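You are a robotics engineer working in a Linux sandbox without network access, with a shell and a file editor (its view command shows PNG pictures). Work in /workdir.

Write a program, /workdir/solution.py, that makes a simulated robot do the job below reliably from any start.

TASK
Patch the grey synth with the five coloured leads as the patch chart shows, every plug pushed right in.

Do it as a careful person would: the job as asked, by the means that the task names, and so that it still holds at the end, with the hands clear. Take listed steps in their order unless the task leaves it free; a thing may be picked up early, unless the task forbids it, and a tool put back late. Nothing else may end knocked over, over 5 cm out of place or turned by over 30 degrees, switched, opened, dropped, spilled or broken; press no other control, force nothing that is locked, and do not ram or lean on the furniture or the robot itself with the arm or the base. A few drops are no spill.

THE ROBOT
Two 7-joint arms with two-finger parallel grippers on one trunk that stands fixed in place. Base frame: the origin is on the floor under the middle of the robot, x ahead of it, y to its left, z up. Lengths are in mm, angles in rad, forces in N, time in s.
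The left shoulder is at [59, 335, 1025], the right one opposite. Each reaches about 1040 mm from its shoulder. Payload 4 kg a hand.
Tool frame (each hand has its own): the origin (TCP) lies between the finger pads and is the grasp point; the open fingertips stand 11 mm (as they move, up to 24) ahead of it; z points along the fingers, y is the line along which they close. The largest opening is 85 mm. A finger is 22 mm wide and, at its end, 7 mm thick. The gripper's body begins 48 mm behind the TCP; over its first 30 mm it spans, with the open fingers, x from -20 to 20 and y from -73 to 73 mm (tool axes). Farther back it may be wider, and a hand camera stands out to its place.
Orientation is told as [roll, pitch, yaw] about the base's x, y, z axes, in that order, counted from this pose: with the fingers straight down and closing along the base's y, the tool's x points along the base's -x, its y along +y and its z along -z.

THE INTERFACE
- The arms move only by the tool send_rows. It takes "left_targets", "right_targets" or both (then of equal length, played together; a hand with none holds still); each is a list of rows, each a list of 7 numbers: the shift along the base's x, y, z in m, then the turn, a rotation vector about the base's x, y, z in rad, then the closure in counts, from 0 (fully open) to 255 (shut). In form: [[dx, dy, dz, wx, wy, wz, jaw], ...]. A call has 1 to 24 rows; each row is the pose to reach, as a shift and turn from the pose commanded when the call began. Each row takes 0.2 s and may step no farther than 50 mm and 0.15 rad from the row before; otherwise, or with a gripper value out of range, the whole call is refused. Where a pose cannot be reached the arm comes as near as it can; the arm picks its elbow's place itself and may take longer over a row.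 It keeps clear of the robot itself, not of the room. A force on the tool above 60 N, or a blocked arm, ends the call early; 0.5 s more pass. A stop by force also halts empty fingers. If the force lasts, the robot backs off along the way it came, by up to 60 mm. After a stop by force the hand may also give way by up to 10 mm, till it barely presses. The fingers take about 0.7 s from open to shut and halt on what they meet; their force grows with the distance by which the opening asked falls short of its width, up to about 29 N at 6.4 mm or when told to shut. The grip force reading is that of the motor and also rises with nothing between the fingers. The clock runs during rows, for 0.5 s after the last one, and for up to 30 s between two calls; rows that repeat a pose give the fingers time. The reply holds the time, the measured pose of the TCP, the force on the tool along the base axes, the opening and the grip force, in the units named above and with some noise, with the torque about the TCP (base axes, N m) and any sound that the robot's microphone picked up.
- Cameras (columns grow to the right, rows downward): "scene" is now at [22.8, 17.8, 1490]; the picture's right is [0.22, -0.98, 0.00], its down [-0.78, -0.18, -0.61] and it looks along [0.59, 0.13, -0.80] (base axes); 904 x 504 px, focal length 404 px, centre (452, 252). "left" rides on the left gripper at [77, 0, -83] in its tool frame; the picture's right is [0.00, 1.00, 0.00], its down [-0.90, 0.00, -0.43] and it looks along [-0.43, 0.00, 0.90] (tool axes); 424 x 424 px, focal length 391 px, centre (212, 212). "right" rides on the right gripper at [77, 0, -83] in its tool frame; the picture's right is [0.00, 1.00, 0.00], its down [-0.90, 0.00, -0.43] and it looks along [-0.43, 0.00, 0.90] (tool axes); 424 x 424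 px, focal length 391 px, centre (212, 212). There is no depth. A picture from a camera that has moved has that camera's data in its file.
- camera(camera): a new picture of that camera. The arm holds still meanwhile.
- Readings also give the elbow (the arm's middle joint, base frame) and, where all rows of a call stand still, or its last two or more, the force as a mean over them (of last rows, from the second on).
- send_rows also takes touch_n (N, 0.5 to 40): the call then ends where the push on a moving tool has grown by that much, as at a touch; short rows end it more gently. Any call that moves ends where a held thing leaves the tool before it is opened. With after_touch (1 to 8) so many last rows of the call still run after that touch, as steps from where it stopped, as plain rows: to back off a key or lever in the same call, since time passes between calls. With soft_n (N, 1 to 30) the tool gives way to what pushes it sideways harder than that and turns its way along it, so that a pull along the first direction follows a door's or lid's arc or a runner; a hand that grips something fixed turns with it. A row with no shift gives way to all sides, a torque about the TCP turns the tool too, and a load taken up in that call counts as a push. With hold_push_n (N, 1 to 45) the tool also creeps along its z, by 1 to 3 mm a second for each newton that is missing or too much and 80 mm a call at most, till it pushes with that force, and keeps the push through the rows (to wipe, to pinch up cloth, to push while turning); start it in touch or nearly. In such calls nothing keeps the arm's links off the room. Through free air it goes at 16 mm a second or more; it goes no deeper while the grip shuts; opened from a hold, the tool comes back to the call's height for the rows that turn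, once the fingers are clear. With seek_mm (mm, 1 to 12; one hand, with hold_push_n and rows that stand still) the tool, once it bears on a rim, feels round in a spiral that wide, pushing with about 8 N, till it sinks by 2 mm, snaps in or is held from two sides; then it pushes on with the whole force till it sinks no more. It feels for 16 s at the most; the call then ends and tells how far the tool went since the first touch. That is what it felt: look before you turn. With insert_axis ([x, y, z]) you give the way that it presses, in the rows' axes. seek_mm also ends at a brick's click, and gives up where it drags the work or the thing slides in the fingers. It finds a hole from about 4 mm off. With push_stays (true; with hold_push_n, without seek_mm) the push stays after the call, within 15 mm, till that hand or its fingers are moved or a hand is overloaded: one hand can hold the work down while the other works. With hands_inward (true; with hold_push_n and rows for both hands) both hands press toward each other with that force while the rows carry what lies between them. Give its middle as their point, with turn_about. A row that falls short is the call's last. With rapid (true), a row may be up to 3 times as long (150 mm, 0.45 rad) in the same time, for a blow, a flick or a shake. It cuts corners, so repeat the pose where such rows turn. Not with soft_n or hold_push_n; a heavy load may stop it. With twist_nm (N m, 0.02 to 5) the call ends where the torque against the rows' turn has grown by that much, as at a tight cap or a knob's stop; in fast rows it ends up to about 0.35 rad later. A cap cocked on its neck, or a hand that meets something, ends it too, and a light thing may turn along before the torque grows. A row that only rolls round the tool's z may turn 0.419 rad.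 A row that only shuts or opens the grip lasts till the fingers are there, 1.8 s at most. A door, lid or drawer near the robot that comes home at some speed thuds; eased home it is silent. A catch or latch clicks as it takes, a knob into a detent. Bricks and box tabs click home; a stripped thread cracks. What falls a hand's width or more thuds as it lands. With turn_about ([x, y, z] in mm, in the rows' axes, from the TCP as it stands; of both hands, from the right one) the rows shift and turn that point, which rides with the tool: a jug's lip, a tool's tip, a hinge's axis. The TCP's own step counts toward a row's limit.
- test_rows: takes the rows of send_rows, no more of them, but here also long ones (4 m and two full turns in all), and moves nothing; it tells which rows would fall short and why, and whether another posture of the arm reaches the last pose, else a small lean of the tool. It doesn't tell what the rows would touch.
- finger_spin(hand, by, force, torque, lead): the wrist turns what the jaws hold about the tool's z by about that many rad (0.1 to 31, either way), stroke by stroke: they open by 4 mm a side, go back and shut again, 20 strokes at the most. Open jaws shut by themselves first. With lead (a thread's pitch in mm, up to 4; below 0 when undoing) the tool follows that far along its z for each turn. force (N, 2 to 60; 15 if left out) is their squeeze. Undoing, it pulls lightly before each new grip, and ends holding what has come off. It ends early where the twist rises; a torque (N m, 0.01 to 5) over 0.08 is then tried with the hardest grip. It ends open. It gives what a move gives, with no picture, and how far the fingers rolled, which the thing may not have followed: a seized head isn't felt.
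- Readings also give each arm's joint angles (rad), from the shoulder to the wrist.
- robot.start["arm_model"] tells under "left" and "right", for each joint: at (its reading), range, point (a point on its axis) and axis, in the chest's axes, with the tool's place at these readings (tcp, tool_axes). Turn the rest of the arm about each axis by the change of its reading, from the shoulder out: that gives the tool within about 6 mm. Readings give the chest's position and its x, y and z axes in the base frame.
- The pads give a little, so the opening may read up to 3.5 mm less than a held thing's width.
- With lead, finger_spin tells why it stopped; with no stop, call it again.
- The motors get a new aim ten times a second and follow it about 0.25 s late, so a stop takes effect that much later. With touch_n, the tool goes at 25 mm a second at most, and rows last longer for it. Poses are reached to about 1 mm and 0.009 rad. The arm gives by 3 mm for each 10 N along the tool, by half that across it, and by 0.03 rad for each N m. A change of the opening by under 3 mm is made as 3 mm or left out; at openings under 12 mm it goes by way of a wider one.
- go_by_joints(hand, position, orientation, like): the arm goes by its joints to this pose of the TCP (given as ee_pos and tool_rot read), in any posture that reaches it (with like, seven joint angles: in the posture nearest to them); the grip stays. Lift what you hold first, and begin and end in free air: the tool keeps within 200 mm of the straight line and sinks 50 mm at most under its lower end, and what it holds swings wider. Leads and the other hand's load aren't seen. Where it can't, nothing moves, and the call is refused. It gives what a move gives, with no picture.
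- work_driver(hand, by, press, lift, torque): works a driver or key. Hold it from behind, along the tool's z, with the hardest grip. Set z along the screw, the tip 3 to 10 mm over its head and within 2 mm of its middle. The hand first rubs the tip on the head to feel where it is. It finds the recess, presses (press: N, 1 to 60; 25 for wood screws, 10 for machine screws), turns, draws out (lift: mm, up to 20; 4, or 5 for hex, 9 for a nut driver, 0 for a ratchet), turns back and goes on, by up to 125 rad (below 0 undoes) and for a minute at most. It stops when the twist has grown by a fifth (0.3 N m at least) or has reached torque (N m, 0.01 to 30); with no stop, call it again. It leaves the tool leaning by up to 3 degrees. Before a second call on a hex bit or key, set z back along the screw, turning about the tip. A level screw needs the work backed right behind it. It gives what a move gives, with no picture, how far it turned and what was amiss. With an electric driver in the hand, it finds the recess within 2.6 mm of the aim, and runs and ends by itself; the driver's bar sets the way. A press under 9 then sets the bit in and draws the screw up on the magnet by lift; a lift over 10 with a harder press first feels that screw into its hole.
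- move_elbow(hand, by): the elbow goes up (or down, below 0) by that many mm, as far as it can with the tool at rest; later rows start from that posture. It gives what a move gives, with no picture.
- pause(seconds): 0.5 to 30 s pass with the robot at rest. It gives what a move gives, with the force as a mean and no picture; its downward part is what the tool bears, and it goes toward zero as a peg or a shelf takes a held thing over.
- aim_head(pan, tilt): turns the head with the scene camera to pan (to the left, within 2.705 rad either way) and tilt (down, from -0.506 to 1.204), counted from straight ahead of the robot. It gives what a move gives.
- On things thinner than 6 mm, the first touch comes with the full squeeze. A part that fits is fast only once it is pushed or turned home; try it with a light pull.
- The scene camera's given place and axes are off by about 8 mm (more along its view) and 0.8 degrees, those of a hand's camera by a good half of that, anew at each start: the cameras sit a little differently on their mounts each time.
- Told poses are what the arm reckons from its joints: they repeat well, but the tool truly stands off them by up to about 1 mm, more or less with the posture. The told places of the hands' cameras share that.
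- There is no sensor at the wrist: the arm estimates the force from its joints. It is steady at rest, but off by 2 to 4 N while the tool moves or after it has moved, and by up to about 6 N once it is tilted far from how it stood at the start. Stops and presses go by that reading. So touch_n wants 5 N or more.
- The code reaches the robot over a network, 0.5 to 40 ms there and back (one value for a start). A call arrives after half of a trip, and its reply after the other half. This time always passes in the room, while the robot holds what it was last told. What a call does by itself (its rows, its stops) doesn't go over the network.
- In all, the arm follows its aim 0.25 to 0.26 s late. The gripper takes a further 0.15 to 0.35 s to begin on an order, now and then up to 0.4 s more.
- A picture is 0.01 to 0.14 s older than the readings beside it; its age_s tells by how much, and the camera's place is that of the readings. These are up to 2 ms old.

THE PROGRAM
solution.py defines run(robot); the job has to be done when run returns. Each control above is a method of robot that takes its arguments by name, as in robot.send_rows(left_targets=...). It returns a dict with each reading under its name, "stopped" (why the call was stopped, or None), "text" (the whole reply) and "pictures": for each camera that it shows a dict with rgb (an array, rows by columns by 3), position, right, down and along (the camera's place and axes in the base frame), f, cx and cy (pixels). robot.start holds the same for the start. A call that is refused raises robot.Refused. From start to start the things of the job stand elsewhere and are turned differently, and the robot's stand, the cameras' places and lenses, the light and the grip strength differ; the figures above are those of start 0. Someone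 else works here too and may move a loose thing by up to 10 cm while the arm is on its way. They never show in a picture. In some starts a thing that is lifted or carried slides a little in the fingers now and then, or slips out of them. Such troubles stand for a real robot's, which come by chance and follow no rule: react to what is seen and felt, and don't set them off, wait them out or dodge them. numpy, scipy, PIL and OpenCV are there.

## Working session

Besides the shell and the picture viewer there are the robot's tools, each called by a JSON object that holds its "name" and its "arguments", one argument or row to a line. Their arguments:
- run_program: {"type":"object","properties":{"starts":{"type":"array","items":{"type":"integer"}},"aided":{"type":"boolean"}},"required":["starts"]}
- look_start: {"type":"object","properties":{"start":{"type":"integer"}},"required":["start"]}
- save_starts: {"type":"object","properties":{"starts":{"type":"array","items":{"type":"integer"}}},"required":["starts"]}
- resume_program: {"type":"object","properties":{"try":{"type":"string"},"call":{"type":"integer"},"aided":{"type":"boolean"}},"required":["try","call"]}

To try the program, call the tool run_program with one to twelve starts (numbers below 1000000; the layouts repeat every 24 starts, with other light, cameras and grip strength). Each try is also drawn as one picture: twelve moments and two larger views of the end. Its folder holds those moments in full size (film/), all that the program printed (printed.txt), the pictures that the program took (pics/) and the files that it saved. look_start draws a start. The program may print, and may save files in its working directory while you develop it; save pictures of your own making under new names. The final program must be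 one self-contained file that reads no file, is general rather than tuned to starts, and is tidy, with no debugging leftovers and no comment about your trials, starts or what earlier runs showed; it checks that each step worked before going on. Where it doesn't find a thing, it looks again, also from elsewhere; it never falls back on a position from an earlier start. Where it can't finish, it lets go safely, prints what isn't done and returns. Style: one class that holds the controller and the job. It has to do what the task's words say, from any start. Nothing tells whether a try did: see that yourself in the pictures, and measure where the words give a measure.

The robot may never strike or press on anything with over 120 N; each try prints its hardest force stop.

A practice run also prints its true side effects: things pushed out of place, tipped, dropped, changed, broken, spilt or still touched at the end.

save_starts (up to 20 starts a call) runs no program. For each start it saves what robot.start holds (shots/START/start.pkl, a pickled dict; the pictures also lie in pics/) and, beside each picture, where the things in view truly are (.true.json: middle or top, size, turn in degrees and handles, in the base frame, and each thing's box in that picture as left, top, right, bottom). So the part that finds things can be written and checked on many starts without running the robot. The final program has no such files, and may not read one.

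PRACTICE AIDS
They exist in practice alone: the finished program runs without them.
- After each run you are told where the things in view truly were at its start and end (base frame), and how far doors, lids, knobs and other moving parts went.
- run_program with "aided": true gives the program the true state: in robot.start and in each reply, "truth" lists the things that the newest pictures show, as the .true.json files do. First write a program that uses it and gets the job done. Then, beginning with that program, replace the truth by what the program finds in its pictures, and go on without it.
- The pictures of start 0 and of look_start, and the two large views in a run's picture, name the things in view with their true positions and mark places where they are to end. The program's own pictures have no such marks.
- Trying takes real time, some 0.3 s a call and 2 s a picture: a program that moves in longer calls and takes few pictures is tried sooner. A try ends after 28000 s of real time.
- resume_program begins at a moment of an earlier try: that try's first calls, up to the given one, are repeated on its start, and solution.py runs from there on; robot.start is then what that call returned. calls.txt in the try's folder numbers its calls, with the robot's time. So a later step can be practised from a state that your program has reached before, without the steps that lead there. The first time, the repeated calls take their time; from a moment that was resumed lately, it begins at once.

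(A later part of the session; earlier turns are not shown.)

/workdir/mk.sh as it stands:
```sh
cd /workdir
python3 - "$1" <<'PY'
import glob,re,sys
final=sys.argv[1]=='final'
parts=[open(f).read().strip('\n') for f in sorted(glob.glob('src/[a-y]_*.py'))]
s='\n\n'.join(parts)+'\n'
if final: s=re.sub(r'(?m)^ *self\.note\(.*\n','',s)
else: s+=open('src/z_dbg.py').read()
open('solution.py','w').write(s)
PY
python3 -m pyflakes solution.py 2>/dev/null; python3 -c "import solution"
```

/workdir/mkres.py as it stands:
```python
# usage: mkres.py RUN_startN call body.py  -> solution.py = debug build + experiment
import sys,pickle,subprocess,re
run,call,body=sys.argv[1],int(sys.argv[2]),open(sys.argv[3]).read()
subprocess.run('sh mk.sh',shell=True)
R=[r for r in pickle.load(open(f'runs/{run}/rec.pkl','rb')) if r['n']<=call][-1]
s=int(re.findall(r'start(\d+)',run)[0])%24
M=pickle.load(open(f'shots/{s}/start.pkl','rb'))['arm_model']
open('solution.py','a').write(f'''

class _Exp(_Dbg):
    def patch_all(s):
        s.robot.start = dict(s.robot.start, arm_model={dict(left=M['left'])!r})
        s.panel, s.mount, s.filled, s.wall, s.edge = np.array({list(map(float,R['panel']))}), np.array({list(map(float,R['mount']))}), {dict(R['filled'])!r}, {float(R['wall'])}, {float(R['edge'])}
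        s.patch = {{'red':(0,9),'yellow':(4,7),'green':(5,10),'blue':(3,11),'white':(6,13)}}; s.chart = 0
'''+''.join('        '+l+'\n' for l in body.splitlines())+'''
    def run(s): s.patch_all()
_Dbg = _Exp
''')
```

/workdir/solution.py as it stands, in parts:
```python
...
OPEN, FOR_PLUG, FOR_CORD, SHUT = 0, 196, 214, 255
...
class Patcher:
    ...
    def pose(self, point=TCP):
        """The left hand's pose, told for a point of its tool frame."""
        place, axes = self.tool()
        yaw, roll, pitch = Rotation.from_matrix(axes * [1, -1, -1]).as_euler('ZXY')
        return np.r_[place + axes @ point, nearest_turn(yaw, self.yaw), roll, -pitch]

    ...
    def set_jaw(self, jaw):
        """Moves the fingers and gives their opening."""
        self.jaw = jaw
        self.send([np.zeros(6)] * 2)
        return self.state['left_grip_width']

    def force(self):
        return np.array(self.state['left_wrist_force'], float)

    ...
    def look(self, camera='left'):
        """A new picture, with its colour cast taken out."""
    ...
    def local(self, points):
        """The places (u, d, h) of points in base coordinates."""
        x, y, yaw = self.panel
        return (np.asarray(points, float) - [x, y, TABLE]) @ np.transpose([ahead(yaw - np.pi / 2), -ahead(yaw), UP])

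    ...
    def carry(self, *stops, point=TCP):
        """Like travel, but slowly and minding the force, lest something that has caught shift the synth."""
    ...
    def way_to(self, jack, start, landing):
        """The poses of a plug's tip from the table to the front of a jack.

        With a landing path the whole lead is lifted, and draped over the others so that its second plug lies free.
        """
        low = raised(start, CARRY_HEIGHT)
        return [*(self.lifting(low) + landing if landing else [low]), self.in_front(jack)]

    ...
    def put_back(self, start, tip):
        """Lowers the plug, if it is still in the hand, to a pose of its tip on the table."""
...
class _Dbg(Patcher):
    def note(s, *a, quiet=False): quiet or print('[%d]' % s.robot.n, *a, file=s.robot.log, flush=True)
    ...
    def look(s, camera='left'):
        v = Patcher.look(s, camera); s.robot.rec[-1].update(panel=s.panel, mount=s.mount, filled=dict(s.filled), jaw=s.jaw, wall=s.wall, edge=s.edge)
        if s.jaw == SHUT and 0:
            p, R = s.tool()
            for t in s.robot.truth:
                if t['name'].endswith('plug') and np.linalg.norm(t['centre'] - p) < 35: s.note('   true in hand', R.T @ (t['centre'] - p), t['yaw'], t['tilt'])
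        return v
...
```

```bash
cd /workdir && grep -B6 -A4 "left the tool" runs/036_start200008/log.txt | cut -c1-200; cat > body.py <<'E'
s.jaw = SHUT; s.yaw = s.pose()[3]
s.look('scene'); s.look()
for k in range(6):
    here = s.pose()
    ok = s.carry(here + [0, 75, 0, 0, 0, 0])
    s.note('moved', ok, s.pose(), s.force(), s.state['left_grip_width'], s.state['time_s'])
    s.look('scene'); s.look()
    if not ok: break
E
python3 mkres.py 058_start600020 357 body.py && tail -20 solution.py | cut -c1-200
```

```text
[335] plan cost time 0.1
[335] == red 9 (-67, 76, -31) room 19 landing [-222.  105.  360.]
[335]    posture -70 -> -39 [ 0.18  0.41  0.06  2.16 -0.57  0.29  0.91]
[338] close [((-67, 77, -31), 0.93, 18), ((-103, 54, -31), 0.83, 0)] 1
[343] down [-0.29 -0.15 -0.14 -0.01  0.    0.  ] [-0.1 -1.2  0.2]
[345] shut 12.1
   [347] stopped in row 6 (left hand): the held thing left the tool; the commanded pose is now the measured one ['heard: pop, thud', 'stopped in row 6 (left hand): the held thing left the tool; the co
[347]    NOT ARRIVED [ 508.2   193.71 1090.      0.      0.      0.5 ] [542.36 194.8  890.37  -0.39  -0.01   0.32] [ 0.5   0.35  0.36  2.   -0.4   0.53  0.53] [192.1, 265.0, 1419.0]
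[347]    stalled [-1.3 -1.2  0.1] 0.0
[350]    posture 12 -> 18 [ 0.07  0.58 -0.33  2.42 -0.68 -0.61  0.4 ]
[353]    posture 21 -> 33 [ 0.56  0.65 -0.2   2.34 -0.94 -0.77  0.28]
    p.note('end', p.state['time_s'], 'real', round(_tm.time() - r.t0), 'elbow', round(getattr(p, 'elbow', 0)), len(p.filled)); print('filled', len(p.filled), 'time', p.state['time_s'], 'attempts', len
    _pk.dump(r.rec, open('rec.pkl', 'wb'))


class _Exp(_Dbg):
    def patch_all(s):
        s.robot.start = dict(s.robot.start, arm_model={'left': {'at': [0.54419, 0.43895, 1.11719, 1.45752, -0.3934, 1.48754, -2.57454], 'range': [[-3.05433, 3.05433], [-2.19911, 2.19911], [-3.05433, 3
        s.panel, s.mount, s.filled, s.wall, s.edge = np.array([711.5677657748575, 155.34247851913554, 0.029303517754203926]), np.array([4.313157784319701, 3.276531419675851, 8.588193772399748, 0.00028
        s.patch = {'red':(0,9),'yellow':(4,7),'green':(5,10),'blue':(3,11),'white':(6,13)}; s.chart = 0
        s.jaw = SHUT; s.yaw = s.pose()[3]
        s.look('scene'); s.look()
        for k in range(6):
            here = s.pose()
            ok = s.carry(here + [0, 75, 0, 0, 0, 0])
            s.note('moved', ok, s.pose(), s.force(), s.state['left_grip_width'], s.state['time_s'])
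            s.look('scene'); s.look()
            if not ok: break

    def run(s): s.patch_all()
_Dbg = _Exp
```

{"name": "resume_program", "arguments": {
  "try": "058_start600020",
  "call": 357
}}

```text
start 600020: the program ran to its end; ended at 781 s after 14 calls; force stops 0; side effects: none; picture: runs/059_start600020/film.png
truly, at the start (base frame, mm): green patch lead middle [514.0, 380.0, 733.0]; green plug middle [607.0, 371.0, 736.0], turned -108.0 degrees; green plug middle [594.0, 331.0, 736.0], turned -108.0 degrees; red patch lead middle [558.0, 203.0, 734.0]; red plug middle [639.0, 252.0, 736.0], turned -72.0 degrees; red plug middle [651.0, 211.0, 736.0], turned -70.0 degrees; white patch lead middle [569.0, 195.0, 735.0]; white plug middle [658.0, 161.0, 736.0], turned -121.0 degrees; white plug middle [629.0, 126.0, 736.0], turned -127.0 degrees; yellow patch lead middle [468.0, -17.0, 733.0]; yellow plug middle [527.0, 57.0, 736.0], turned -52.0 degrees; yellow plug middle [553.0, 24.0, 736.0], turned -52.0 degrees; blue patch lead middle [566.0, -61.0, 733.0]; blue plug middle [648.0, -15.0, 736.0], turned -74.0 degrees; blue plug middle [660.0, -55.0, 736.0], turned -74.0 degrees; model head middle [511.0, -255.0, 740.0], turned -60.0 degrees
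truly, at the end (base frame, mm): green patch lead middle [613.0, 109.0, 764.0]; green plug middle [699.0, 146.0, 767.0], turned -88.0 degrees; green plug middle [700.0, 89.0, 802.0], turned -88.0 degrees; red patch lead middle [581.0, 21.0, 804.0]; red plug middle [653.0, 15.0, 766.0], turned 132.0 degrees; red plug middle [607.0, 62.0, 739.0], turned -79.0 degrees; white patch lead middle [624.0, 27.0, 811.0]; white plug middle [702.0, 32.0, 767.0], turned -88.0 degrees; white plug middle [701.0, 51.0, 802.0], turned -89.0 degrees; yellow patch lead middle [614.0, 186.0, 766.0]; yellow plug middle [695.0, 260.0, 767.0], turned -88.0 degrees; yellow plug middle [699.0, 127.0, 802.0], turned -88.0 degrees; blue patch lead middle [612.0, 135.0, 764.0]; blue plug middle [698.0, 165.0, 802.0], turned -88.0 degrees; blue plug middle [700.0, 108.0, 767.0], turned -88.0 degrees; patch synth middle [760.0, 158.0, 780.0], turned -88.0 degrees
filled 8 time 780.8 attempts 0
```

```bash
cd /workdir && cat runs/059_start600020/log.txt | cut -c1-220; ls runs/059_start600020/pics; python3 - <<'E'
import glob,cv2,numpy as np
fs=sorted(glob.glob('runs/059_start600020/pics/*_scene.png'))
fl=sorted(glob.glob('runs/059_start600020/pics/*_left.png'))
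a=[cv2.resize(cv2.imread(f)[0:420,250:750],None,fx=1,fy=1) for f in fs[-4:]]
b=[cv2.resize(cv2.imread(f),(500,500)) for f in fl[-4:]]
n=min(len(a),len(b))
cv2.imwrite('v/a.png',np.vstack([np.hstack(a[-n:]),np.hstack(b[-n:])]))
E
```

```text
[3] moved True [ 549.5    -3.1  1102.     -0.01   -0.      0.5 ] [-0.5 -0.9 -0.8] 11.5 771.3
[6] moved True [ 549.3    71.8  1101.9    -0.01   -0.      0.5 ] [-0.4  0.1  0.8] 11.5 775.5
[9] moved True [ 549.8   146.7  1102.4    -0.01   -0.      0.5 ] [-0.1 -1.  -1.5] 11.5 779.6
   [12] stopped in row 2 (left hand): the held thing left the tool; the commanded pose is now the measured one ['heard: thud', 'stopped in row 2 (left hand): the held thing left the tool; the commanded pose is now the me
[12]    NOT ARRIVED [ 549.8   221.7  1102.4    -0.01   -0.      0.5 ] [ 549.6  160.2 1102.6   -0.    -0.     0.5] [ 0.88  0.18  0.52  1.62  0.11  0.91 -0.43] [114.9, 273.0, 1438.2]
[12]    stalled [-2.3 -0.1  0.7] 0.0
[12] moved False [ 549.6  160.2 1102.6   -0.    -0.     0.5] [-2.3 -0.1  0.7] 0.0 780.8
[14] end 780.8 real 38 elbow -220 8
407_scene.json
407_scene.png
408_left.json
408_left.png
410_scene.json
410_scene.png
411_left.json
411_left.png
413_scene.json
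413_scene.png
414_left.json
414_left.png
416_scene.json
416_scene.png
417_left.json
417_left.png
419_scene.json
419_scene.png
420_left.json
420_left.png
```

View /workdir/v/a.png

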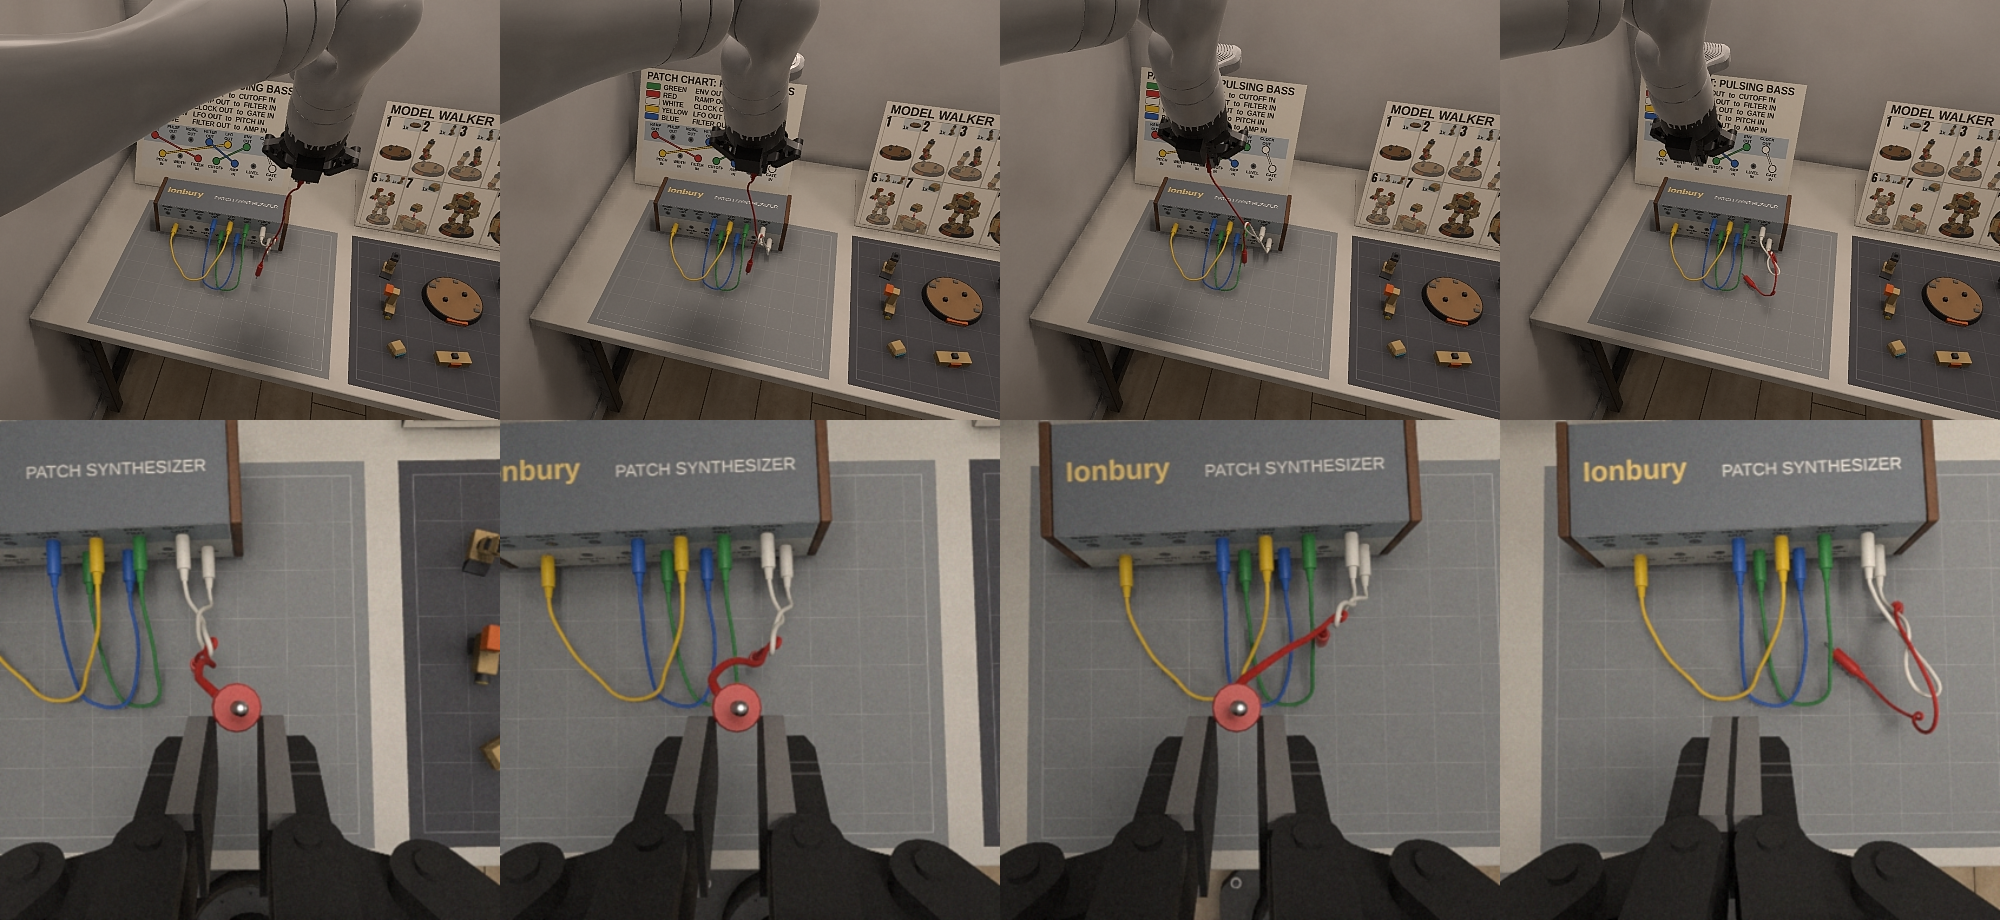

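```bash
cd /workdir && cat > stress.py <<'E'


class _Stress(_Dbg):
    def deliver(s, colour, hold, jack, landing, start):
        if not hasattr(s, 'rng'): s.rng = np.random.default_rng(int(abs(s.panel[0]) * 1000) % 100003); s.drops = 0
        luck = s.rng.random()
        if luck < 0.27 and s.drops < 3:
            s.drops += 1
            way = [s.pose(hold.tip), *s.way_to(jack, s.pose(hold.tip), landing)]
            lens = np.array([np.linalg.norm((a - b)[:3]) for a, b in zip(way, way[1:])])
            k = s.rng.choice(len(lens), p=lens / lens.sum())
            stop = way[k] + s.rng.random() * (way[k + 1] - way[k])
            s.carry(*way[1:k + 1], stop, point=hold.tip)
            s.note('FORCED DROP', colour, jack, bool(landing), s.local(s.pose(hold.tip)[:3]).round())
            s.set_jaw(FOR_PLUG); s.set_jaw(FOR_PLUG); s.set_jaw(SHUT); s.set_jaw(SHUT)
            if landing: s.drapes.append((colour, landing[0]))
            return s.put_back(start, hold.tip)
        if luck > 0.8:
            off = np.array([s.rng.uniform(-3, 3), 0, -s.rng.uniform(1, 4.5)])
            s.note('FORCED SLIDE', off); hold.tip = hold.tip + off
        return _Base.deliver(s, colour, hold, jack, landing, start)
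_Base, _Dbg = _Dbg, _Stress
E
sed -i 's/^class _Stress(_Dbg)/class _Stress(_Dbg)/' stress.py; sh mk.sh && cat stress.py >> solution.py && python3 -c "import solution" && echo ok
```

```text
ok
```

{"name": "run_program", "arguments": {
  "starts": [624000,624001,624002,624007,624008,624009,624010,624014,624015,624016,624017,624018]
}}

```text
start 624000: the program ran to its end; ended at 1243 s after 605 calls; force stops 0; side effects: none; picture: runs/060_start624000/film.png
truly, at the start (base frame, mm): green patch lead middle [604.0, 402.0, 733.0]; green plug middle [698.0, 408.0, 736.0], turned -99.0 degrees; green plug middle [692.0, 366.0, 736.0], turned -99.0 degrees; red patch lead middle [557.0, 262.0, 733.0]; red plug middle [629.0, 322.0, 736.0], turned -63.0 degrees; red plug middle [648.0, 284.0, 736.0], turned -63.0 degrees; white patch lead middle [522.0, 154.0, 733.0]; white plug middle [616.0, 149.0, 736.0], turned -105.0 degrees; white plug middle [605.0, 109.0, 736.0], turned -105.0 degrees; yellow patch lead middle [470.0, 30.0, 733.0]; yellow plug middle [562.0, 52.0, 736.0], turned -90.0 degrees; yellow plug middle [562.0, 10.0, 736.0], turned -90.0 degrees; blue patch lead middle [518.0, -37.0, 733.0]; blue plug middle [609.0, -62.0, 736.0], turned -119.0 degrees; blue plug middle [589.0, -99.0, 736.0], turned -119.0 degrees; model head middle [511.0, -255.0, 740.0], turned -60.0 degrees
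truly, at the end (base frame, mm): green patch lead middle [582.0, 23.0, 782.0]; green plug middle [668.0, 6.0, 802.0], turned 94.0 degrees; green plug middle [665.0, 63.0, 767.0], turned -87.0 degrees; red patch lead middle [577.0, 141.0, 777.0]; red plug middle [663.0, 101.0, 767.0], turned -88.0 degrees; red plug middle [659.0, 196.0, 802.0], turned -87.0 degrees; white patch lead middle [584.0, -48.0, 774.0]; white plug middle [671.0, -51.0, 767.0], turned -87.0 degrees; white plug middle [670.0, -32.0, 802.0], turned 93.0 degrees; yellow patch lead middle [579.0, 108.0, 773.0]; yellow plug middle [666.0, 44.0, 802.0], turned -88.0 degrees; yellow plug middle [660.0, 177.0, 767.0], turned 93.0 degrees; blue patch lead middle [578.0, 48.0, 769.0]; blue plug middle [667.0, 25.0, 767.0], turned 93.0 degrees; blue plug middle [664.0, 82.0, 802.0], turned -87.0 degrees; model hip block middle [515.0, -360.0, 742.0], turned -78.0 degrees
filled 10 time 1243.3 attempts 15

start 624001: the program ran to its end; ended at 1169 s after 563 calls; force stops 0; side effects: none; picture: runs/060_start624001/film.png
truly, at the start (base frame, mm): green patch lead middle [603.0, 371.0, 733.0]; green plug middle [693.0, 398.0, 736.0], turned -85.0 degrees; green plug middle [696.0, 356.0, 736.0], turned -85.0 degrees; red patch lead middle [508.0, 251.0, 733.0]; red plug middle [602.0, 258.0, 736.0], turned -99.0 degrees; red plug middle [595.0, 216.0, 736.0], turned -99.0 degrees; white patch lead middle [515.0, 157.0, 733.0]; white plug middle [605.0, 129.0, 736.0], turned -120.0 degrees; white plug middle [584.0, 93.0, 736.0], turned -120.0 degrees; yellow patch lead middle [488.0, 25.0, 733.0]; yellow plug middle [579.0, 51.0, 736.0], turned -87.0 degrees; yellow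 plug middle [581.0, 9.0, 736.0], turned -87.0 degrees; blue patch lead middle [483.0, -102.0, 733.0]; blue plug middle [576.0, -87.0, 736.0], turned -94.0 degrees; blue plug middle [573.0, -129.0, 736.0], turned -94.0 degrees; model head middle [511.0, -256.0, 740.0], turned -60.0 degrees
truly, at the end (base frame, mm): green patch lead middle [575.0, 73.0, 781.0]; green plug middle [658.0, 36.0, 802.0], turned 81.0 degrees; green plug middle [666.0, 92.0, 767.0], turned -99.0 degrees; red patch lead middle [597.0, 196.0, 783.0]; red plug middle [687.0, 223.0, 802.0], turned 81.0 degrees; red plug middle [672.0, 129.0, 767.0], turned 81.0 degrees; white patch lead middle [562.0, -3.0, 773.0]; white plug middle [649.0, -21.0, 767.0], turned 82.0 degrees; white plug middle [652.0, -2.0, 802.0], turned 81.0 degrees; yellow patch lead middle [590.0, 147.0, 776.0]; yellow plug middle [663.0, 73.0, 802.0], turned 81.0 degrees; yellow plug middle [684.0, 204.0, 767.0], turned -99.0 degrees; blue patch lead middle [578.0, 94.0, 767.0]; blue plug middle [661.0, 54.0, 767.0], turned 81.0 degrees; blue plug middle [669.0, 111.0, 802.0], turned -99.0 degrees; model hip block middle [515.0, -360.0, 742.0], turned -78.0 degrees
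filled 10 time 1168.9 attempts 13

start 624002: the program ran to its end; ended at 1492 s after 722 calls; force stops 0; side effects: none; picture: runs/060_start624002/film.png
truly, at the start (base frame, mm): green patch lead middle [613.0, 293.0, 733.0]; green plug middle [703.0, 320.0, 736.0], turned -86.0 degrees; green plug middle [706.0, 278.0, 736.0], turned -86.0 degrees; red patch lead middle [463.0, 220.0, 733.0]; red plug middle [557.0, 223.0, 736.0], turned -101.0 degrees; red plug middle [549.0, 182.0, 736.0], turned -101.0 degrees; white patch lead middle [490.0, 142.0, 733.0]; white plug middle [583.0, 137.0, 736.0], turned -106.0 degrees; white plug middle [572.0, 96.0, 736.0], turned -106.0 degrees; yellow patch lead middle [488.0, 61.0, 733.0]; yellow plug middle [581.0, 46.0, 736.0], turned -112.0 degrees; yellow plug middle [565.0, 7.0, 736.0], turned -112.0 degrees; blue patch lead middle [504.0, -106.0, 733.0]; blue plug middle [590.0, -67.0, 736.0], turned -79.0 degrees; blue plug middle [598.0, -109.0, 736.0], turned -79.0 degrees; model head middle [511.0, -255.0, 740.0], turned -60.0 degrees
truly, at the end (base frame, mm): green patch lead middle [620.0, -9.0, 805.0]; green plug middle [697.0, -6.0, 802.0], turned 104.0 degrees; green plug middle [683.0, 49.0, 767.0], turned -75.0 degrees; red patch lead middle [579.0, 117.0, 788.0]; red plug middle [674.0, 86.0, 767.0], turned -76.0 degrees; red plug middle [650.0, 178.0, 802.0], turned 104.0 degrees; white patch lead middle [626.0, -78.0, 779.0]; white plug middle [711.0, -62.0, 767.0], turned -76.0 degrees; white plug middle [706.0, -43.0, 802.0], turned 104.0 degrees; yellow patch lead middle [588.0, 78.0, 781.0]; yellow plug middle [688.0, 30.0, 802.0], turned -76.0 degrees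; yellow plug middle [655.0, 159.0, 767.0], turned 104.0 degrees; blue patch lead middle [600.0, 18.0, 770.0]; blue plug middle [692.0, 12.0, 767.0], turned 105.0 degrees; blue plug middle [678.0, 67.0, 802.0], turned -76.0 degrees; model hip block middle [515.0, -360.0, 742.0], turned -78.0 degrees
filled 10 time 1491.6 attempts 20

start 624007: the program ran to its end; ended at 1171 s after 554 calls; force stops 0; side effects: none; picture: runs/060_start624007/film.png
truly, at the start (base frame, mm): green patch lead middle [603.0, 352.0, 733.0]; green plug middle [690.0, 387.0, 736.0], turned -81.0 degrees; green plug middle [697.0, 345.0, 736.0], turned -81.0 degrees; red patch lead middle [501.0, 248.0, 733.0]; red plug middle [595.0, 249.0, 736.0], turned -102.0 degrees; red plug middle [586.0, 208.0, 736.0], turned -102.0 degrees; white patch lead middle [502.0, 134.0, 733.0]; white plug middle [595.0, 126.0, 736.0], turned -107.0 degrees; white plug middle [583.0, 86.0, 736.0], turned -107.0 degrees; yellow patch lead middle [454.0, 39.0, 733.0]; yellow plug middle [548.0, 44.0, 736.0], turned -100.0 degrees; yellow plug middle [541.0, 2.0, 736.0], turned -100.0 degrees; blue patch lead middle [595.0, -146.0, 733.0]; blue plug middle [666.0, -84.0, 736.0], turned -62.0 degrees; blue plug middle [685.0, -122.0, 736.0], turned -62.0 degrees; model head middle [511.0, -255.0, 740.0], turned -60.0 degrees
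truly, at the end (base frame, mm): green patch lead middle [575.0, 76.0, 767.0]; green plug middle [647.0, 124.0, 767.0], turned -91.0 degrees; green plug middle [646.0, 68.0, 802.0], turned 89.0 degrees; red patch lead middle [563.0, 211.0, 766.0]; red plug middle [650.0, 257.0, 802.0], turned -91.0 degrees; red plug middle [648.0, 163.0, 767.0], turned -91.0 degrees; white patch lead middle [560.0, 27.0, 763.0]; white plug middle [645.0, 30.0, 802.0], turned -92.0 degrees; white plug middle [645.0, 10.0, 767.0], turned -91.0 degrees; yellow patch lead middle [566.0, 171.0, 764.0]; yellow plug middle [649.0, 238.0, 767.0], turned -91.0 degrees; yellow plug middle [647.0, 106.0, 802.0], turned -91.0 degrees; blue patch lead middle [570.0, 117.0, 759.0]; blue plug middle [647.0, 87.0, 767.0], turned -91.0 degrees; blue plug middle [648.0, 143.0, 802.0], turned -91.0 degrees; model hip block middle [515.0, -360.0, 742.0], turned -78.0 degrees
filled 10 time 1171.1 attempts 14

start 624008: the program ran to its end; ended at 1270 s after 588 calls; force stops 0; side effects: none; picture: runs/060_start624008/film.png
truly, at the start (base frame, mm): green patch lead middle [596.0, 414.0, 733.0]; green plug middle [687.0, 392.0, 736.0], turned -116.0 degrees; green plug middle [668.0, 354.0, 736.0], turned -116.0 degrees; red patch lead middle [494.0, 269.0, 733.0]; red plug middle [585.0, 295.0, 736.0], turned -87.0 degrees; red plug middle [585.0, 253.0, 736.0], turned -84.0 degrees; white patch lead middle [461.0, 182.0, 733.0]; white plug middle [551.0, 188.0, 736.0], turned -95.0 degrees; white plug middle [553.0, 174.0, 736.0], turned -87.0 degrees; yellow patch lead middle [509.0, 97.0, 736.0]; yellow plug middle [593.0, 111.0, 737.0], turned 108.0 degrees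; yellow plug middle [602.0, 85.0, 736.0], turned 77.0 degrees; blue patch lead middle [517.0, 23.0, 733.0]; blue plug middle [616.0, 3.0, 736.0], turned -110.0 degrees; blue plug middle [586.0, -27.0, 736.0], turned -106.0 degrees; model head middle [511.0, -206.0, 740.0], turned -60.0 degrees
truly, at the end (base frame, mm): green patch lead middle [596.0, 132.0, 784.0]; green plug middle [675.0, 90.0, 802.0], turned 77.0 degrees; green plug middle [687.0, 145.0, 767.0], turned -103.0 degrees; red patch lead middle [630.0, 251.0, 775.0]; red plug middle [717.0, 275.0, 802.0], turned -101.0 degrees; white patch lead middle [581.0, 68.0, 765.0]; white plug middle [666.0, 53.0, 802.0], turned -103.0 degrees; white plug middle [662.0, 34.0, 767.0], turned -103.0 degrees; yellow patch lead middle [614.0, 206.0, 780.0]; yellow plug middle [683.0, 127.0, 802.0], turned 77.0 degrees; yellow plug middle [713.0, 256.0, 767.0], turned -103.0 degrees; blue patch lead middle [599.0, 154.0, 769.0]; blue plug middle [679.0, 108.0, 767.0], turned 77.0 degrees; blue plug middle [691.0, 164.0, 802.0], turned -103.0 degrees; model hip block middle [515.0, -310.0, 742.0], turned -78.0 degrees; model head middle [511.0, -206.0, 740.0], turned -60.0 degrees
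filled 10 time 1270.3 attempts 15

start 624009: the program ran to its end; ended at 1634 s after 789 calls; force stops 0; side effects: none; picture: runs/060_start624009/film.png
truly, at the start (base frame, mm): green patch lead middle [464.0, 278.0, 733.0]; green plug middle [545.0, 324.0, 736.0], turned -73.0 degrees; green plug middle [557.0, 284.0, 736.0], turned -73.0 degrees; red patch lead middle [458.0, 194.0, 734.0]; red plug middle [541.0, 240.0, 736.0], turned -74.0 degrees; red plug middle [551.0, 200.0, 736.0], turned -75.0 degrees; white patch lead middle [472.0, 137.0, 734.0]; white plug middle [566.0, 132.0, 736.0], turned -102.0 degrees; white plug middle [553.0, 92.0, 736.0], turned -104.0 degrees; yellow patch lead middle [475.0, 41.0, 733.0]; yellow plug middle [569.0, 42.0, 736.0], turned -102.0 degrees; yellow plug middle [560.0, 1.0, 736.0], turned -102.0 degrees; blue patch lead middle [474.0, -95.0, 733.0]; blue plug middle [567.0, -81.0, 736.0], turned -95.0 degrees; blue plug middle [563.0, -123.0, 736.0], turned -95.0 degrees; model head middle [511.0, -255.0, 740.0], turned -60.0 degrees
truly, at the end (base frame, mm): green patch lead middle [590.0, 47.0, 767.0]; green plug middle [669.0, 85.0, 767.0], turned -100.0 degrees; green plug middle [659.0, 29.0, 802.0], turned 79.0 degrees; red patch lead middle [603.0, 190.0, 789.0]; red plug middle [676.0, 122.0, 767.0], turned -101.0 degrees; red plug middle [693.0, 216.0, 802.0], turned 80.0 degrees; white patch lead middle [565.0, -1.0, 766.0]; white plug middle [648.0, -27.0, 767.0], turned 80.0 degrees; white plug middle [651.0, -8.0, 802.0], turned 79.0 degrees; yellow patch lead middle [593.0, 144.0, 773.0]; yellow plug middle [690.0, 197.0, 767.0], turned -100.0 degrees; yellow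 plug middle [665.0, 66.0, 802.0], turned -101.0 degrees; blue patch lead middle [583.0, 93.0, 781.0]; blue plug middle [662.0, 48.0, 767.0], turned -101.0 degrees; blue plug middle [672.0, 104.0, 802.0], turned 80.0 degrees; model hip block middle [515.0, -360.0, 742.0], turned -78.0 degrees
filled 10 time 1634.2 attempts 23

start 624010: the program ran to its end; ended at 1216 s after 582 calls; force stops 0; side effects: none; picture: runs/060_start624010/film.png
truly, at the start (base frame, mm): green patch lead middle [577.0, 432.0, 733.0]; green plug middle [644.0, 498.0, 736.0], turned -58.0 degrees; green plug middle [666.0, 462.0, 736.0], turned -58.0 degrees; red patch lead middle [422.0, 302.0, 733.0]; red plug middle [512.0, 330.0, 736.0], turned -86.0 degrees; red plug middle [515.0, 288.0, 736.0], turned -86.0 degrees; white patch lead middle [452.0, 242.0, 733.0]; white plug middle [546.0, 247.0, 736.0], turned -99.0 degrees; white plug middle [539.0, 206.0, 736.0], turned -99.0 degrees; yellow patch lead middle [426.0, 108.0, 733.0]; yellow plug middle [512.0, 145.0, 736.0], turned -80.0 degrees; yellow plug middle [520.0, 104.0, 736.0], turned -80.0 degrees; blue patch lead middle [557.0, -6.0, 733.0]; blue plug middle [651.0, -13.0, 736.0], turned -108.0 degrees; blue plug middle [638.0, -53.0, 736.0], turned -108.0 degrees; model head middle [461.0, -155.0, 740.0], turned -60.0 degrees
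truly, at the end (base frame, mm): green patch lead middle [588.0, 102.0, 780.0]; green plug middle [673.0, 112.0, 802.0], turned 111.0 degrees; green plug middle [654.0, 165.0, 767.0], turned -70.0 degrees; red patch lead middle [544.0, 223.0, 788.0]; red plug middle [641.0, 201.0, 767.0], turned -71.0 degrees; red plug middle [610.0, 291.0, 802.0], turned 109.0 degrees; white patch lead middle [620.0, 27.0, 765.0]; white plug middle [686.0, 76.0, 802.0], turned -70.0 degrees; white plug middle [692.0, 58.0, 767.0], turned 109.0 degrees; yellow patch lead middle [560.0, 182.0, 766.0]; yellow plug middle [616.0, 273.0, 767.0], turned -70.0 degrees; yellow plug middle [661.0, 147.0, 802.0], turned -70.0 degrees; blue patch lead middle [574.0, 133.0, 763.0]; blue plug middle [648.0, 183.0, 802.0], turned -70.0 degrees; blue plug middle [667.0, 130.0, 767.0], turned -70.0 degrees; model hip block middle [465.0, -260.0, 742.0], turned -78.0 degrees
filled 10 time 1216.2 attempts 14

start 624014: the program ran to its end; ended at 978 s after 466 calls; force stops 0; side effects: none; picture: runs/060_start624014/film.png
truly, at the start (base frame, mm): green patch lead middle [573.0, 322.0, 733.0]; green plug middle [665.0, 340.0, 736.0], turned -92.0 degrees; green plug middle [663.0, 298.0, 736.0], turned -92.0 degrees; red patch lead middle [474.0, 236.0, 733.0]; red plug middle [568.0, 235.0, 736.0], turned -104.0 degrees; red plug middle [558.0, 194.0, 736.0], turned -104.0 degrees; white patch lead middle [470.0, 102.0, 733.0]; white plug middle [561.0, 125.0, 736.0], turned -89.0 degrees; white plug middle [562.0, 83.0, 736.0], turned -89.0 degrees; yellow patch lead middle [524.0, 32.0, 733.0]; yellow plug middle [618.0, 39.0, 736.0], turned -99.0 degrees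; yellow plug middle [612.0, -2.0, 736.0], turned -99.0 degrees; blue patch lead middle [448.0, -52.0, 733.0]; blue plug middle [536.0, -17.0, 736.0], turned -82.0 degrees; blue plug middle [542.0, -59.0, 736.0], turned -82.0 degrees; model head middle [511.0, -256.0, 740.0], turned -60.0 degrees
truly, at the end (base frame, mm): green patch lead middle [563.0, 76.0, 766.0]; green plug middle [651.0, 107.0, 767.0], turned -90.0 degrees; green plug middle [651.0, 50.0, 802.0], turned -90.0 degrees; red patch lead middle [567.0, 197.0, 789.0]; red plug middle [650.0, 145.0, 767.0], turned -90.0 degrees; red plug middle [650.0, 240.0, 802.0], turned 90.0 degrees; white patch lead middle [565.0, 7.0, 764.0]; white plug middle [651.0, 12.0, 802.0], turned -90.0 degrees; white plug middle [651.0, -7.0, 767.0], turned -90.0 degrees; yellow patch lead middle [567.0, 149.0, 785.0]; yellow plug middle [651.0, 88.0, 802.0], turned 90.0 degrees; yellow plug middle [650.0, 221.0, 767.0], turned -90.0 degrees; blue patch lead middle [562.0, 96.0, 770.0]; blue plug middle [651.0, 69.0, 767.0], turned 90.0 degrees; blue plug middle [650.0, 126.0, 802.0], turned -90.0 degrees; model hip block middle [515.0, -360.0, 742.0], turned -78.0 degrees
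filled 10 time 977.5 attempts 12

start 624015: the program ran to its end; ended at 1175 s after 572 calls; force stops 0; side effects: none; picture: runs/060_start624015/film.png
truly, at the start (base frame, mm): green patch lead middle [435.0, 286.0, 733.0]; green plug middle [520.0, 324.0, 736.0], turned -79.0 degrees; green plug middle [529.0, 283.0, 736.0], turned -79.0 degrees; red patch lead middle [545.0, 263.0, 735.0]; red plug middle [638.0, 260.0, 736.0], turned -105.0 degrees; red plug middle [627.0, 219.0, 736.0], turned -105.0 degrees; white patch lead middle [533.0, 182.0, 733.0]; white plug middle [621.0, 151.0, 736.0], turned -122.0 degrees; white plug middle [599.0, 115.0, 736.0], turned -122.0 degrees; yellow patch lead middle [492.0, 60.0, 733.0]; yellow plug middle [585.0, 42.0, 736.0], turned -114.0 degrees; yellow plug middle [568.0, 4.0, 736.0], turned -114.0 degrees; blue patch lead middle [620.0, -36.0, 733.0]; blue plug middle [714.0, -49.0, 736.0], turned -115.0 degrees; blue plug middle [696.0, -87.0, 736.0], turned -115.0 degrees; model head middle [511.0, -256.0, 740.0], turned -60.0 degrees
truly, at the end (base frame, mm): green patch lead middle [604.0, 107.0, 763.0]; green plug middle [688.0, 142.0, 767.0], turned -85.0 degrees; green plug middle [692.0, 85.0, 802.0], turned -85.0 degrees; red patch lead middle [603.0, 226.0, 779.0]; red plug middle [684.0, 179.0, 767.0], turned -86.0 degrees; red plug middle [677.0, 274.0, 802.0], turned -90.0 degrees; white patch lead middle [610.0, 37.0, 764.0]; white plug middle [695.0, 47.0, 802.0], turned -86.0 degrees; white plug middle [697.0, 28.0, 767.0], turned -85.0 degrees; yellow patch lead middle [600.0, 177.0, 783.0]; yellow plug middle [689.0, 123.0, 802.0], turned 95.0 degrees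; yellow plug middle [678.0, 255.0, 767.0], turned -85.0 degrees; blue patch lead middle [601.0, 126.0, 768.0]; blue plug middle [691.0, 104.0, 767.0], turned 95.0 degrees; blue plug middle [686.0, 160.0, 802.0], turned -85.0 degrees; model hip block middle [515.0, -360.0, 742.0], turned -78.0 degrees
filled 10 time 1175.0 attempts 15

start 624016: the program ran to its end; ended at 1273 s after 651 calls; force stops 0; side effects: none; picture: runs/060_start624016/film.png
truly, at the start (base frame, mm): green patch lead middle [573.0, 386.0, 733.0]; green plug middle [666.0, 375.0, 736.0], turned -109.0 degrees; green plug middle [652.0, 335.0, 736.0], turned -109.0 degrees; red patch lead middle [462.0, 271.0, 733.0]; red plug middle [553.0, 245.0, 736.0], turned -119.0 degrees; red plug middle [532.0, 209.0, 736.0], turned -119.0 degrees; white patch lead middle [438.0, 120.0, 733.0]; white plug middle [530.0, 136.0, 736.0], turned -93.0 degrees; white plug middle [529.0, 94.0, 736.0], turned -93.0 degrees; yellow patch lead middle [561.0, -124.0, 733.0]; yellow plug middle [627.0, -57.0, 736.0], turned -58.0 degrees; yellow plug middle [650.0, -93.0, 736.0], turned -58.0 degrees; blue patch lead middle [467.0, -146.0, 733.0]; blue plug middle [531.0, -78.0, 736.0], turned -56.0 degrees; blue plug middle [554.0, -113.0, 736.0], turned -57.0 degrees; black piano key middle [478.0, -696.0, 744.0], turned -93.0 degrees
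truly, at the end (base frame, mm): green patch lead middle [514.0, 98.0, 760.0]; green plug middle [598.0, 134.0, 767.0], turned -89.0 degrees; green plug middle [600.0, 77.0, 802.0], turned -88.0 degrees; red patch lead middle [509.0, 218.0, 771.0]; red plug middle [595.0, 267.0, 802.0], turned -89.0 degrees; red plug middle [597.0, 172.0, 767.0], turned -89.0 degrees; white patch lead middle [514.0, 33.0, 765.0]; white plug middle [601.0, 39.0, 802.0], turned -89.0 degrees; white plug middle [601.0, 20.0, 767.0], turned -88.0 degrees; yellow patch lead middle [515.0, 184.0, 775.0]; yellow plug middle [599.0, 115.0, 802.0], turned -89.0 degrees; yellow plug middle [595.0, 248.0, 767.0], turned 91.0 degrees; blue patch lead middle [514.0, 121.0, 768.0]; blue plug middle [599.0, 96.0, 767.0], turned -89.0 degrees; blue plug middle [598.0, 153.0, 802.0], turned -88.0 degrees; model hip block middle [465.0, -360.0, 742.0], turned -78.0 degrees
filled 10 time 1272.9 attempts 14

start 624017: the program ran to its end; ended at 1397 s after 664 calls; force stops 0; side effects: none; picture: runs/060_start624017/film.png
truly, at the start (base frame, mm): green patch lead middle [504.0, 467.0, 733.0]; green plug middle [597.0, 471.0, 736.0], turned -100.0 degrees; green plug middle [590.0, 429.0, 736.0], turned -100.0 degrees; red patch lead middle [486.0, 385.0, 733.0]; red plug middle [574.0, 352.0, 736.0], turned -124.0 degrees; red plug middle [550.0, 317.0, 736.0], turned -124.0 degrees; white patch lead middle [469.0, 188.0, 733.0]; white plug middle [544.0, 246.0, 736.0], turned -66.0 degrees; white plug middle [560.0, 207.0, 736.0], turned -66.0 degrees; yellow patch lead middle [520.0, 173.0, 733.0]; yellow plug middle [613.0, 159.0, 736.0], turned -111.0 degrees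; yellow plug middle [597.0, 121.0, 736.0], turned -112.0 degrees; blue patch lead middle [533.0, 14.0, 733.0]; blue plug middle [613.0, 64.0, 736.0], turned -72.0 degrees; blue plug middle [626.0, 24.0, 736.0], turned -71.0 degrees; model head middle [511.0, -156.0, 740.0], turned -60.0 degrees
truly, at the end (base frame, mm): green patch lead middle [623.0, 154.0, 766.0]; green plug middle [698.0, 198.0, 767.0], turned -97.0 degrees; green plug middle [691.0, 142.0, 802.0], turned 82.0 degrees; red patch lead middle [622.0, 294.0, 777.0]; red plug middle [716.0, 330.0, 802.0], turned -97.0 degrees; red plug middle [703.0, 236.0, 767.0], turned -98.0 degrees; white patch lead middle [612.0, 120.0, 764.0]; white plug middle [683.0, 85.0, 767.0], turned 83.0 degrees; white plug middle [686.0, 104.0, 802.0], turned -97.0 degrees; yellow patch lead middle [624.0, 236.0, 785.0]; yellow plug middle [713.0, 311.0, 767.0], turned -97.0 degrees; yellow plug middle [696.0, 179.0, 802.0], turned -97.0 degrees; blue patch lead middle [612.0, 206.0, 764.0]; blue plug middle [701.0, 217.0, 802.0], turned -98.0 degrees; blue plug middle [693.0, 160.0, 767.0], turned -97.0 degrees; model hip block middle [515.0, -260.0, 742.0], turned -78.0 degrees
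filled 10 time 1396.6 attempts 15

start 624018: the program ran to its end; ended at 1134 s after 554 calls; force stops 0; side effects: none; picture: runs/060_start624018/film.png
truly, at the start (base frame, mm): green patch lead middle [612.0, 479.0, 733.0]; green plug middle [706.0, 477.0, 736.0], turned -104.0 degrees; green plug middle [696.0, 436.0, 736.0], turned -104.0 degrees; red patch lead middle [464.0, 318.0, 733.0]; red plug middle [557.0, 327.0, 736.0], turned -98.0 degrees; red plug middle [552.0, 285.0, 736.0], turned -98.0 degrees; white patch lead middle [456.0, 226.0, 733.0]; white plug middle [548.0, 246.0, 736.0], turned -90.0 degrees; white plug middle [548.0, 204.0, 736.0], turned -90.0 degrees; yellow patch lead middle [457.0, 108.0, 733.0]; yellow plug middle [547.0, 137.0, 736.0], turned -85.0 degrees; yellow plug middle [550.0, 95.0, 736.0], turned -85.0 degrees; blue patch lead middle [534.0, -31.0, 733.0]; blue plug middle [626.0, -13.0, 736.0], turned -92.0 degrees; blue plug middle [624.0, -55.0, 736.0], turned -92.0 degrees; model head middle [511.0, -155.0, 740.0], turned -60.0 degrees
truly, at the end (base frame, mm): green patch lead middle [589.0, 106.0, 766.0]; green plug middle [678.0, 101.0, 802.0], turned 101.0 degrees; green plug middle [667.0, 157.0, 767.0], turned 101.0 degrees; red patch lead middle [565.0, 225.0, 765.0]; red plug middle [641.0, 287.0, 802.0], turned -79.0 degrees; red plug middle [659.0, 194.0, 767.0], turned -79.0 degrees; white patch lead middle [603.0, 60.0, 781.0]; white plug middle [685.0, 63.0, 802.0], turned -79.0 degrees; white plug middle [689.0, 45.0, 767.0], turned -79.0 degrees; yellow patch lead middle [577.0, 185.0, 764.0]; yellow plug middle [644.0, 268.0, 767.0], turned -79.0 degrees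; yellow plug middle [670.0, 138.0, 802.0], turned -79.0 degrees; blue patch lead middle [584.0, 137.0, 760.0]; blue plug middle [663.0, 175.0, 802.0], turned -79.0 degrees; blue plug middle [674.0, 119.0, 767.0], turned -79.0 degrees; model hip block middle [515.0, -260.0, 742.0], turned -78.0 degrees
filled 10 time 1134.1 attempts 15
```

```bash
cd /workdir && sh mk.sh; for d in runs/060_*; do echo "## $d probes $(grep -c ' probe ' $d/log.txt) drops $(grep -c 'FORCED DROP' $d/log.txt) slides $(grep -c 'FORCED SLIDE' $d/log.txt) lay $(grep -c ' lay$' $d/log.txt) again $(grep -c ' again ' $d/log.txt)"; grep -E "ROCK CUT|REFUSED|stopped|leant|Trace|unsettled|pop|no jacks" $d/log.txt | cut -c1-150; done; grep -A22 "== red 0" runs/060_start624015/log.txt | cut -c1-150 | tail -32
```

```text
## runs/060_start624000 probes 13 drops 3 slides 4 lay 2 again 1
   [442]  ['heard: pop']
## runs/060_start624001 probes 23 drops 2 slides 1 lay 1 again 0
## runs/060_start624002 probes 13 drops 2 slides 4 lay 8 again 2
   [244]  ['heard: pop']
   [286]  ['heard: pop']
## runs/060_start624007 probes 17 drops 3 slides 2 lay 1 again 0
## runs/060_start624008 probes 12 drops 3 slides 3 lay 2 again 1
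   [421]  ['heard: pop']
## runs/060_start624009 probes 15 drops 3 slides 4 lay 4 again 3
   [105]  ['heard: pop']
   [206]  ['heard: pop']
   [407]  ['heard: pop']
## runs/060_start624010 probes 18 drops 3 slides 3 lay 1 again 1
   [273]  ['heard: pop']
## runs/060_start624014 probes 13 drops 1 slides 3 lay 1 again 0
## runs/060_start624015 probes 11 drops 3 slides 2 lay 2 again 1
   [499]  ['heard: pop']
## runs/060_start624016 probes 37 drops 3 slides 1 lay 0 again 0
   [513] stopped in row 3 (left hand): the force on the tool changed by as much as was asked; the commanded pose now li []
## runs/060_start624017 probes 14 drops 3 slides 3 lay 2 again 2
   [108]  ['heard: pop']
   [320]  ['heard: pop']
## runs/060_start624018 probes 11 drops 3 slides 3 lay 1 again 1
   [276]  ['heard: pop']
[489] == red again 9 [-163.   45.  360.]
[489]    posture -41 -> 37
[496]  pull 13.55883284486993 [3.2 1.6 0. ]
[497]  pull 11.63870345937235 [ 6.   1.  -0.3]
[498]  pull 6.017389056176503 [ 1.7  1.4 -0.9]
   [499]  ['heard: pop']
[499]  pull 1.6520791833247417 [-1.7  1.3 -0.6]
[500]  pull -1.1621548400101156 [ 0.2  0.2 -0.2]
[501]  pull -3.27980250151922 [ 0.5 -0.4 -0.7]
[502]  pull -6.5435453426766 [0.8 0.2 0. ]
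[503]  pull -10.00648231651261 [ 0.   0.9 -0.6]
[504]    elbow 38 -> -56 2
[514]    follow [-0.29 -0.23  0.  ] [0.22 0.08 0.04 0.14]
[514]    elbow -26 -> -59 1
--
[537] == red 0 (-128, 132, 92) room 50 landing None
[539] close [((-128, 132, 92), 1.0, 65)] 1
[542] down [ 0.07 -0.53 -0.04  0.    0.    0.  ] [ 0.5 -0.5  1.5]
[544] shut 12.0
[547]    follow [ 0.15 -0.32 -0.05] [0.2  0.04 0.21]
[551]  probe 0.0 0.0 0.25 [ 4.94 -0.18 -0.28] [-4.7 -0.5 -0.8] roll 0.0
[552]  push 12.0 [ 8.73 -0.49 -0.35] [-6.3  0.4 -0.4] 
[553]  push 12.0 [ 9.5  -0.12 -0.85] [-3.6 -0.1 -2.5] 
[554]  push 16.0 [10.18 -0.33 -0.69] [-9.6 -0.2 -0.6] 
[555]  push 16.0 [14.21 -0.32 -0.54] [-3.1 -0.3 -2. ] SNAP
[556]  push 19.5 [14.3  -0.29 -0.62] [-8.5 -0.4  0. ] 
[560]    posture 7 -> 48
[569]    follow [0.01 0.39 0.12] [0.08 0.07 0.01 0.14 0.18 0.37]
[569] inspect b3:-0.5 b11:0.0 g10:-0.2 g5:-0.5 y7:-0.5 y4:-0.5 w13:0.0 w6:-0.2 r9:-0.2 r0:-0.8
[570]    posture -27 -> 65
   [571] JOINTS OFF [-0.05 -0.03 -0.01  1.65 -0.    1.52  0.04] [ 0.16 -0.01  0.15  0.01  0.01 -0.   -0.01]
[572] end 1175.0 real 1663 elbow -129 10
```

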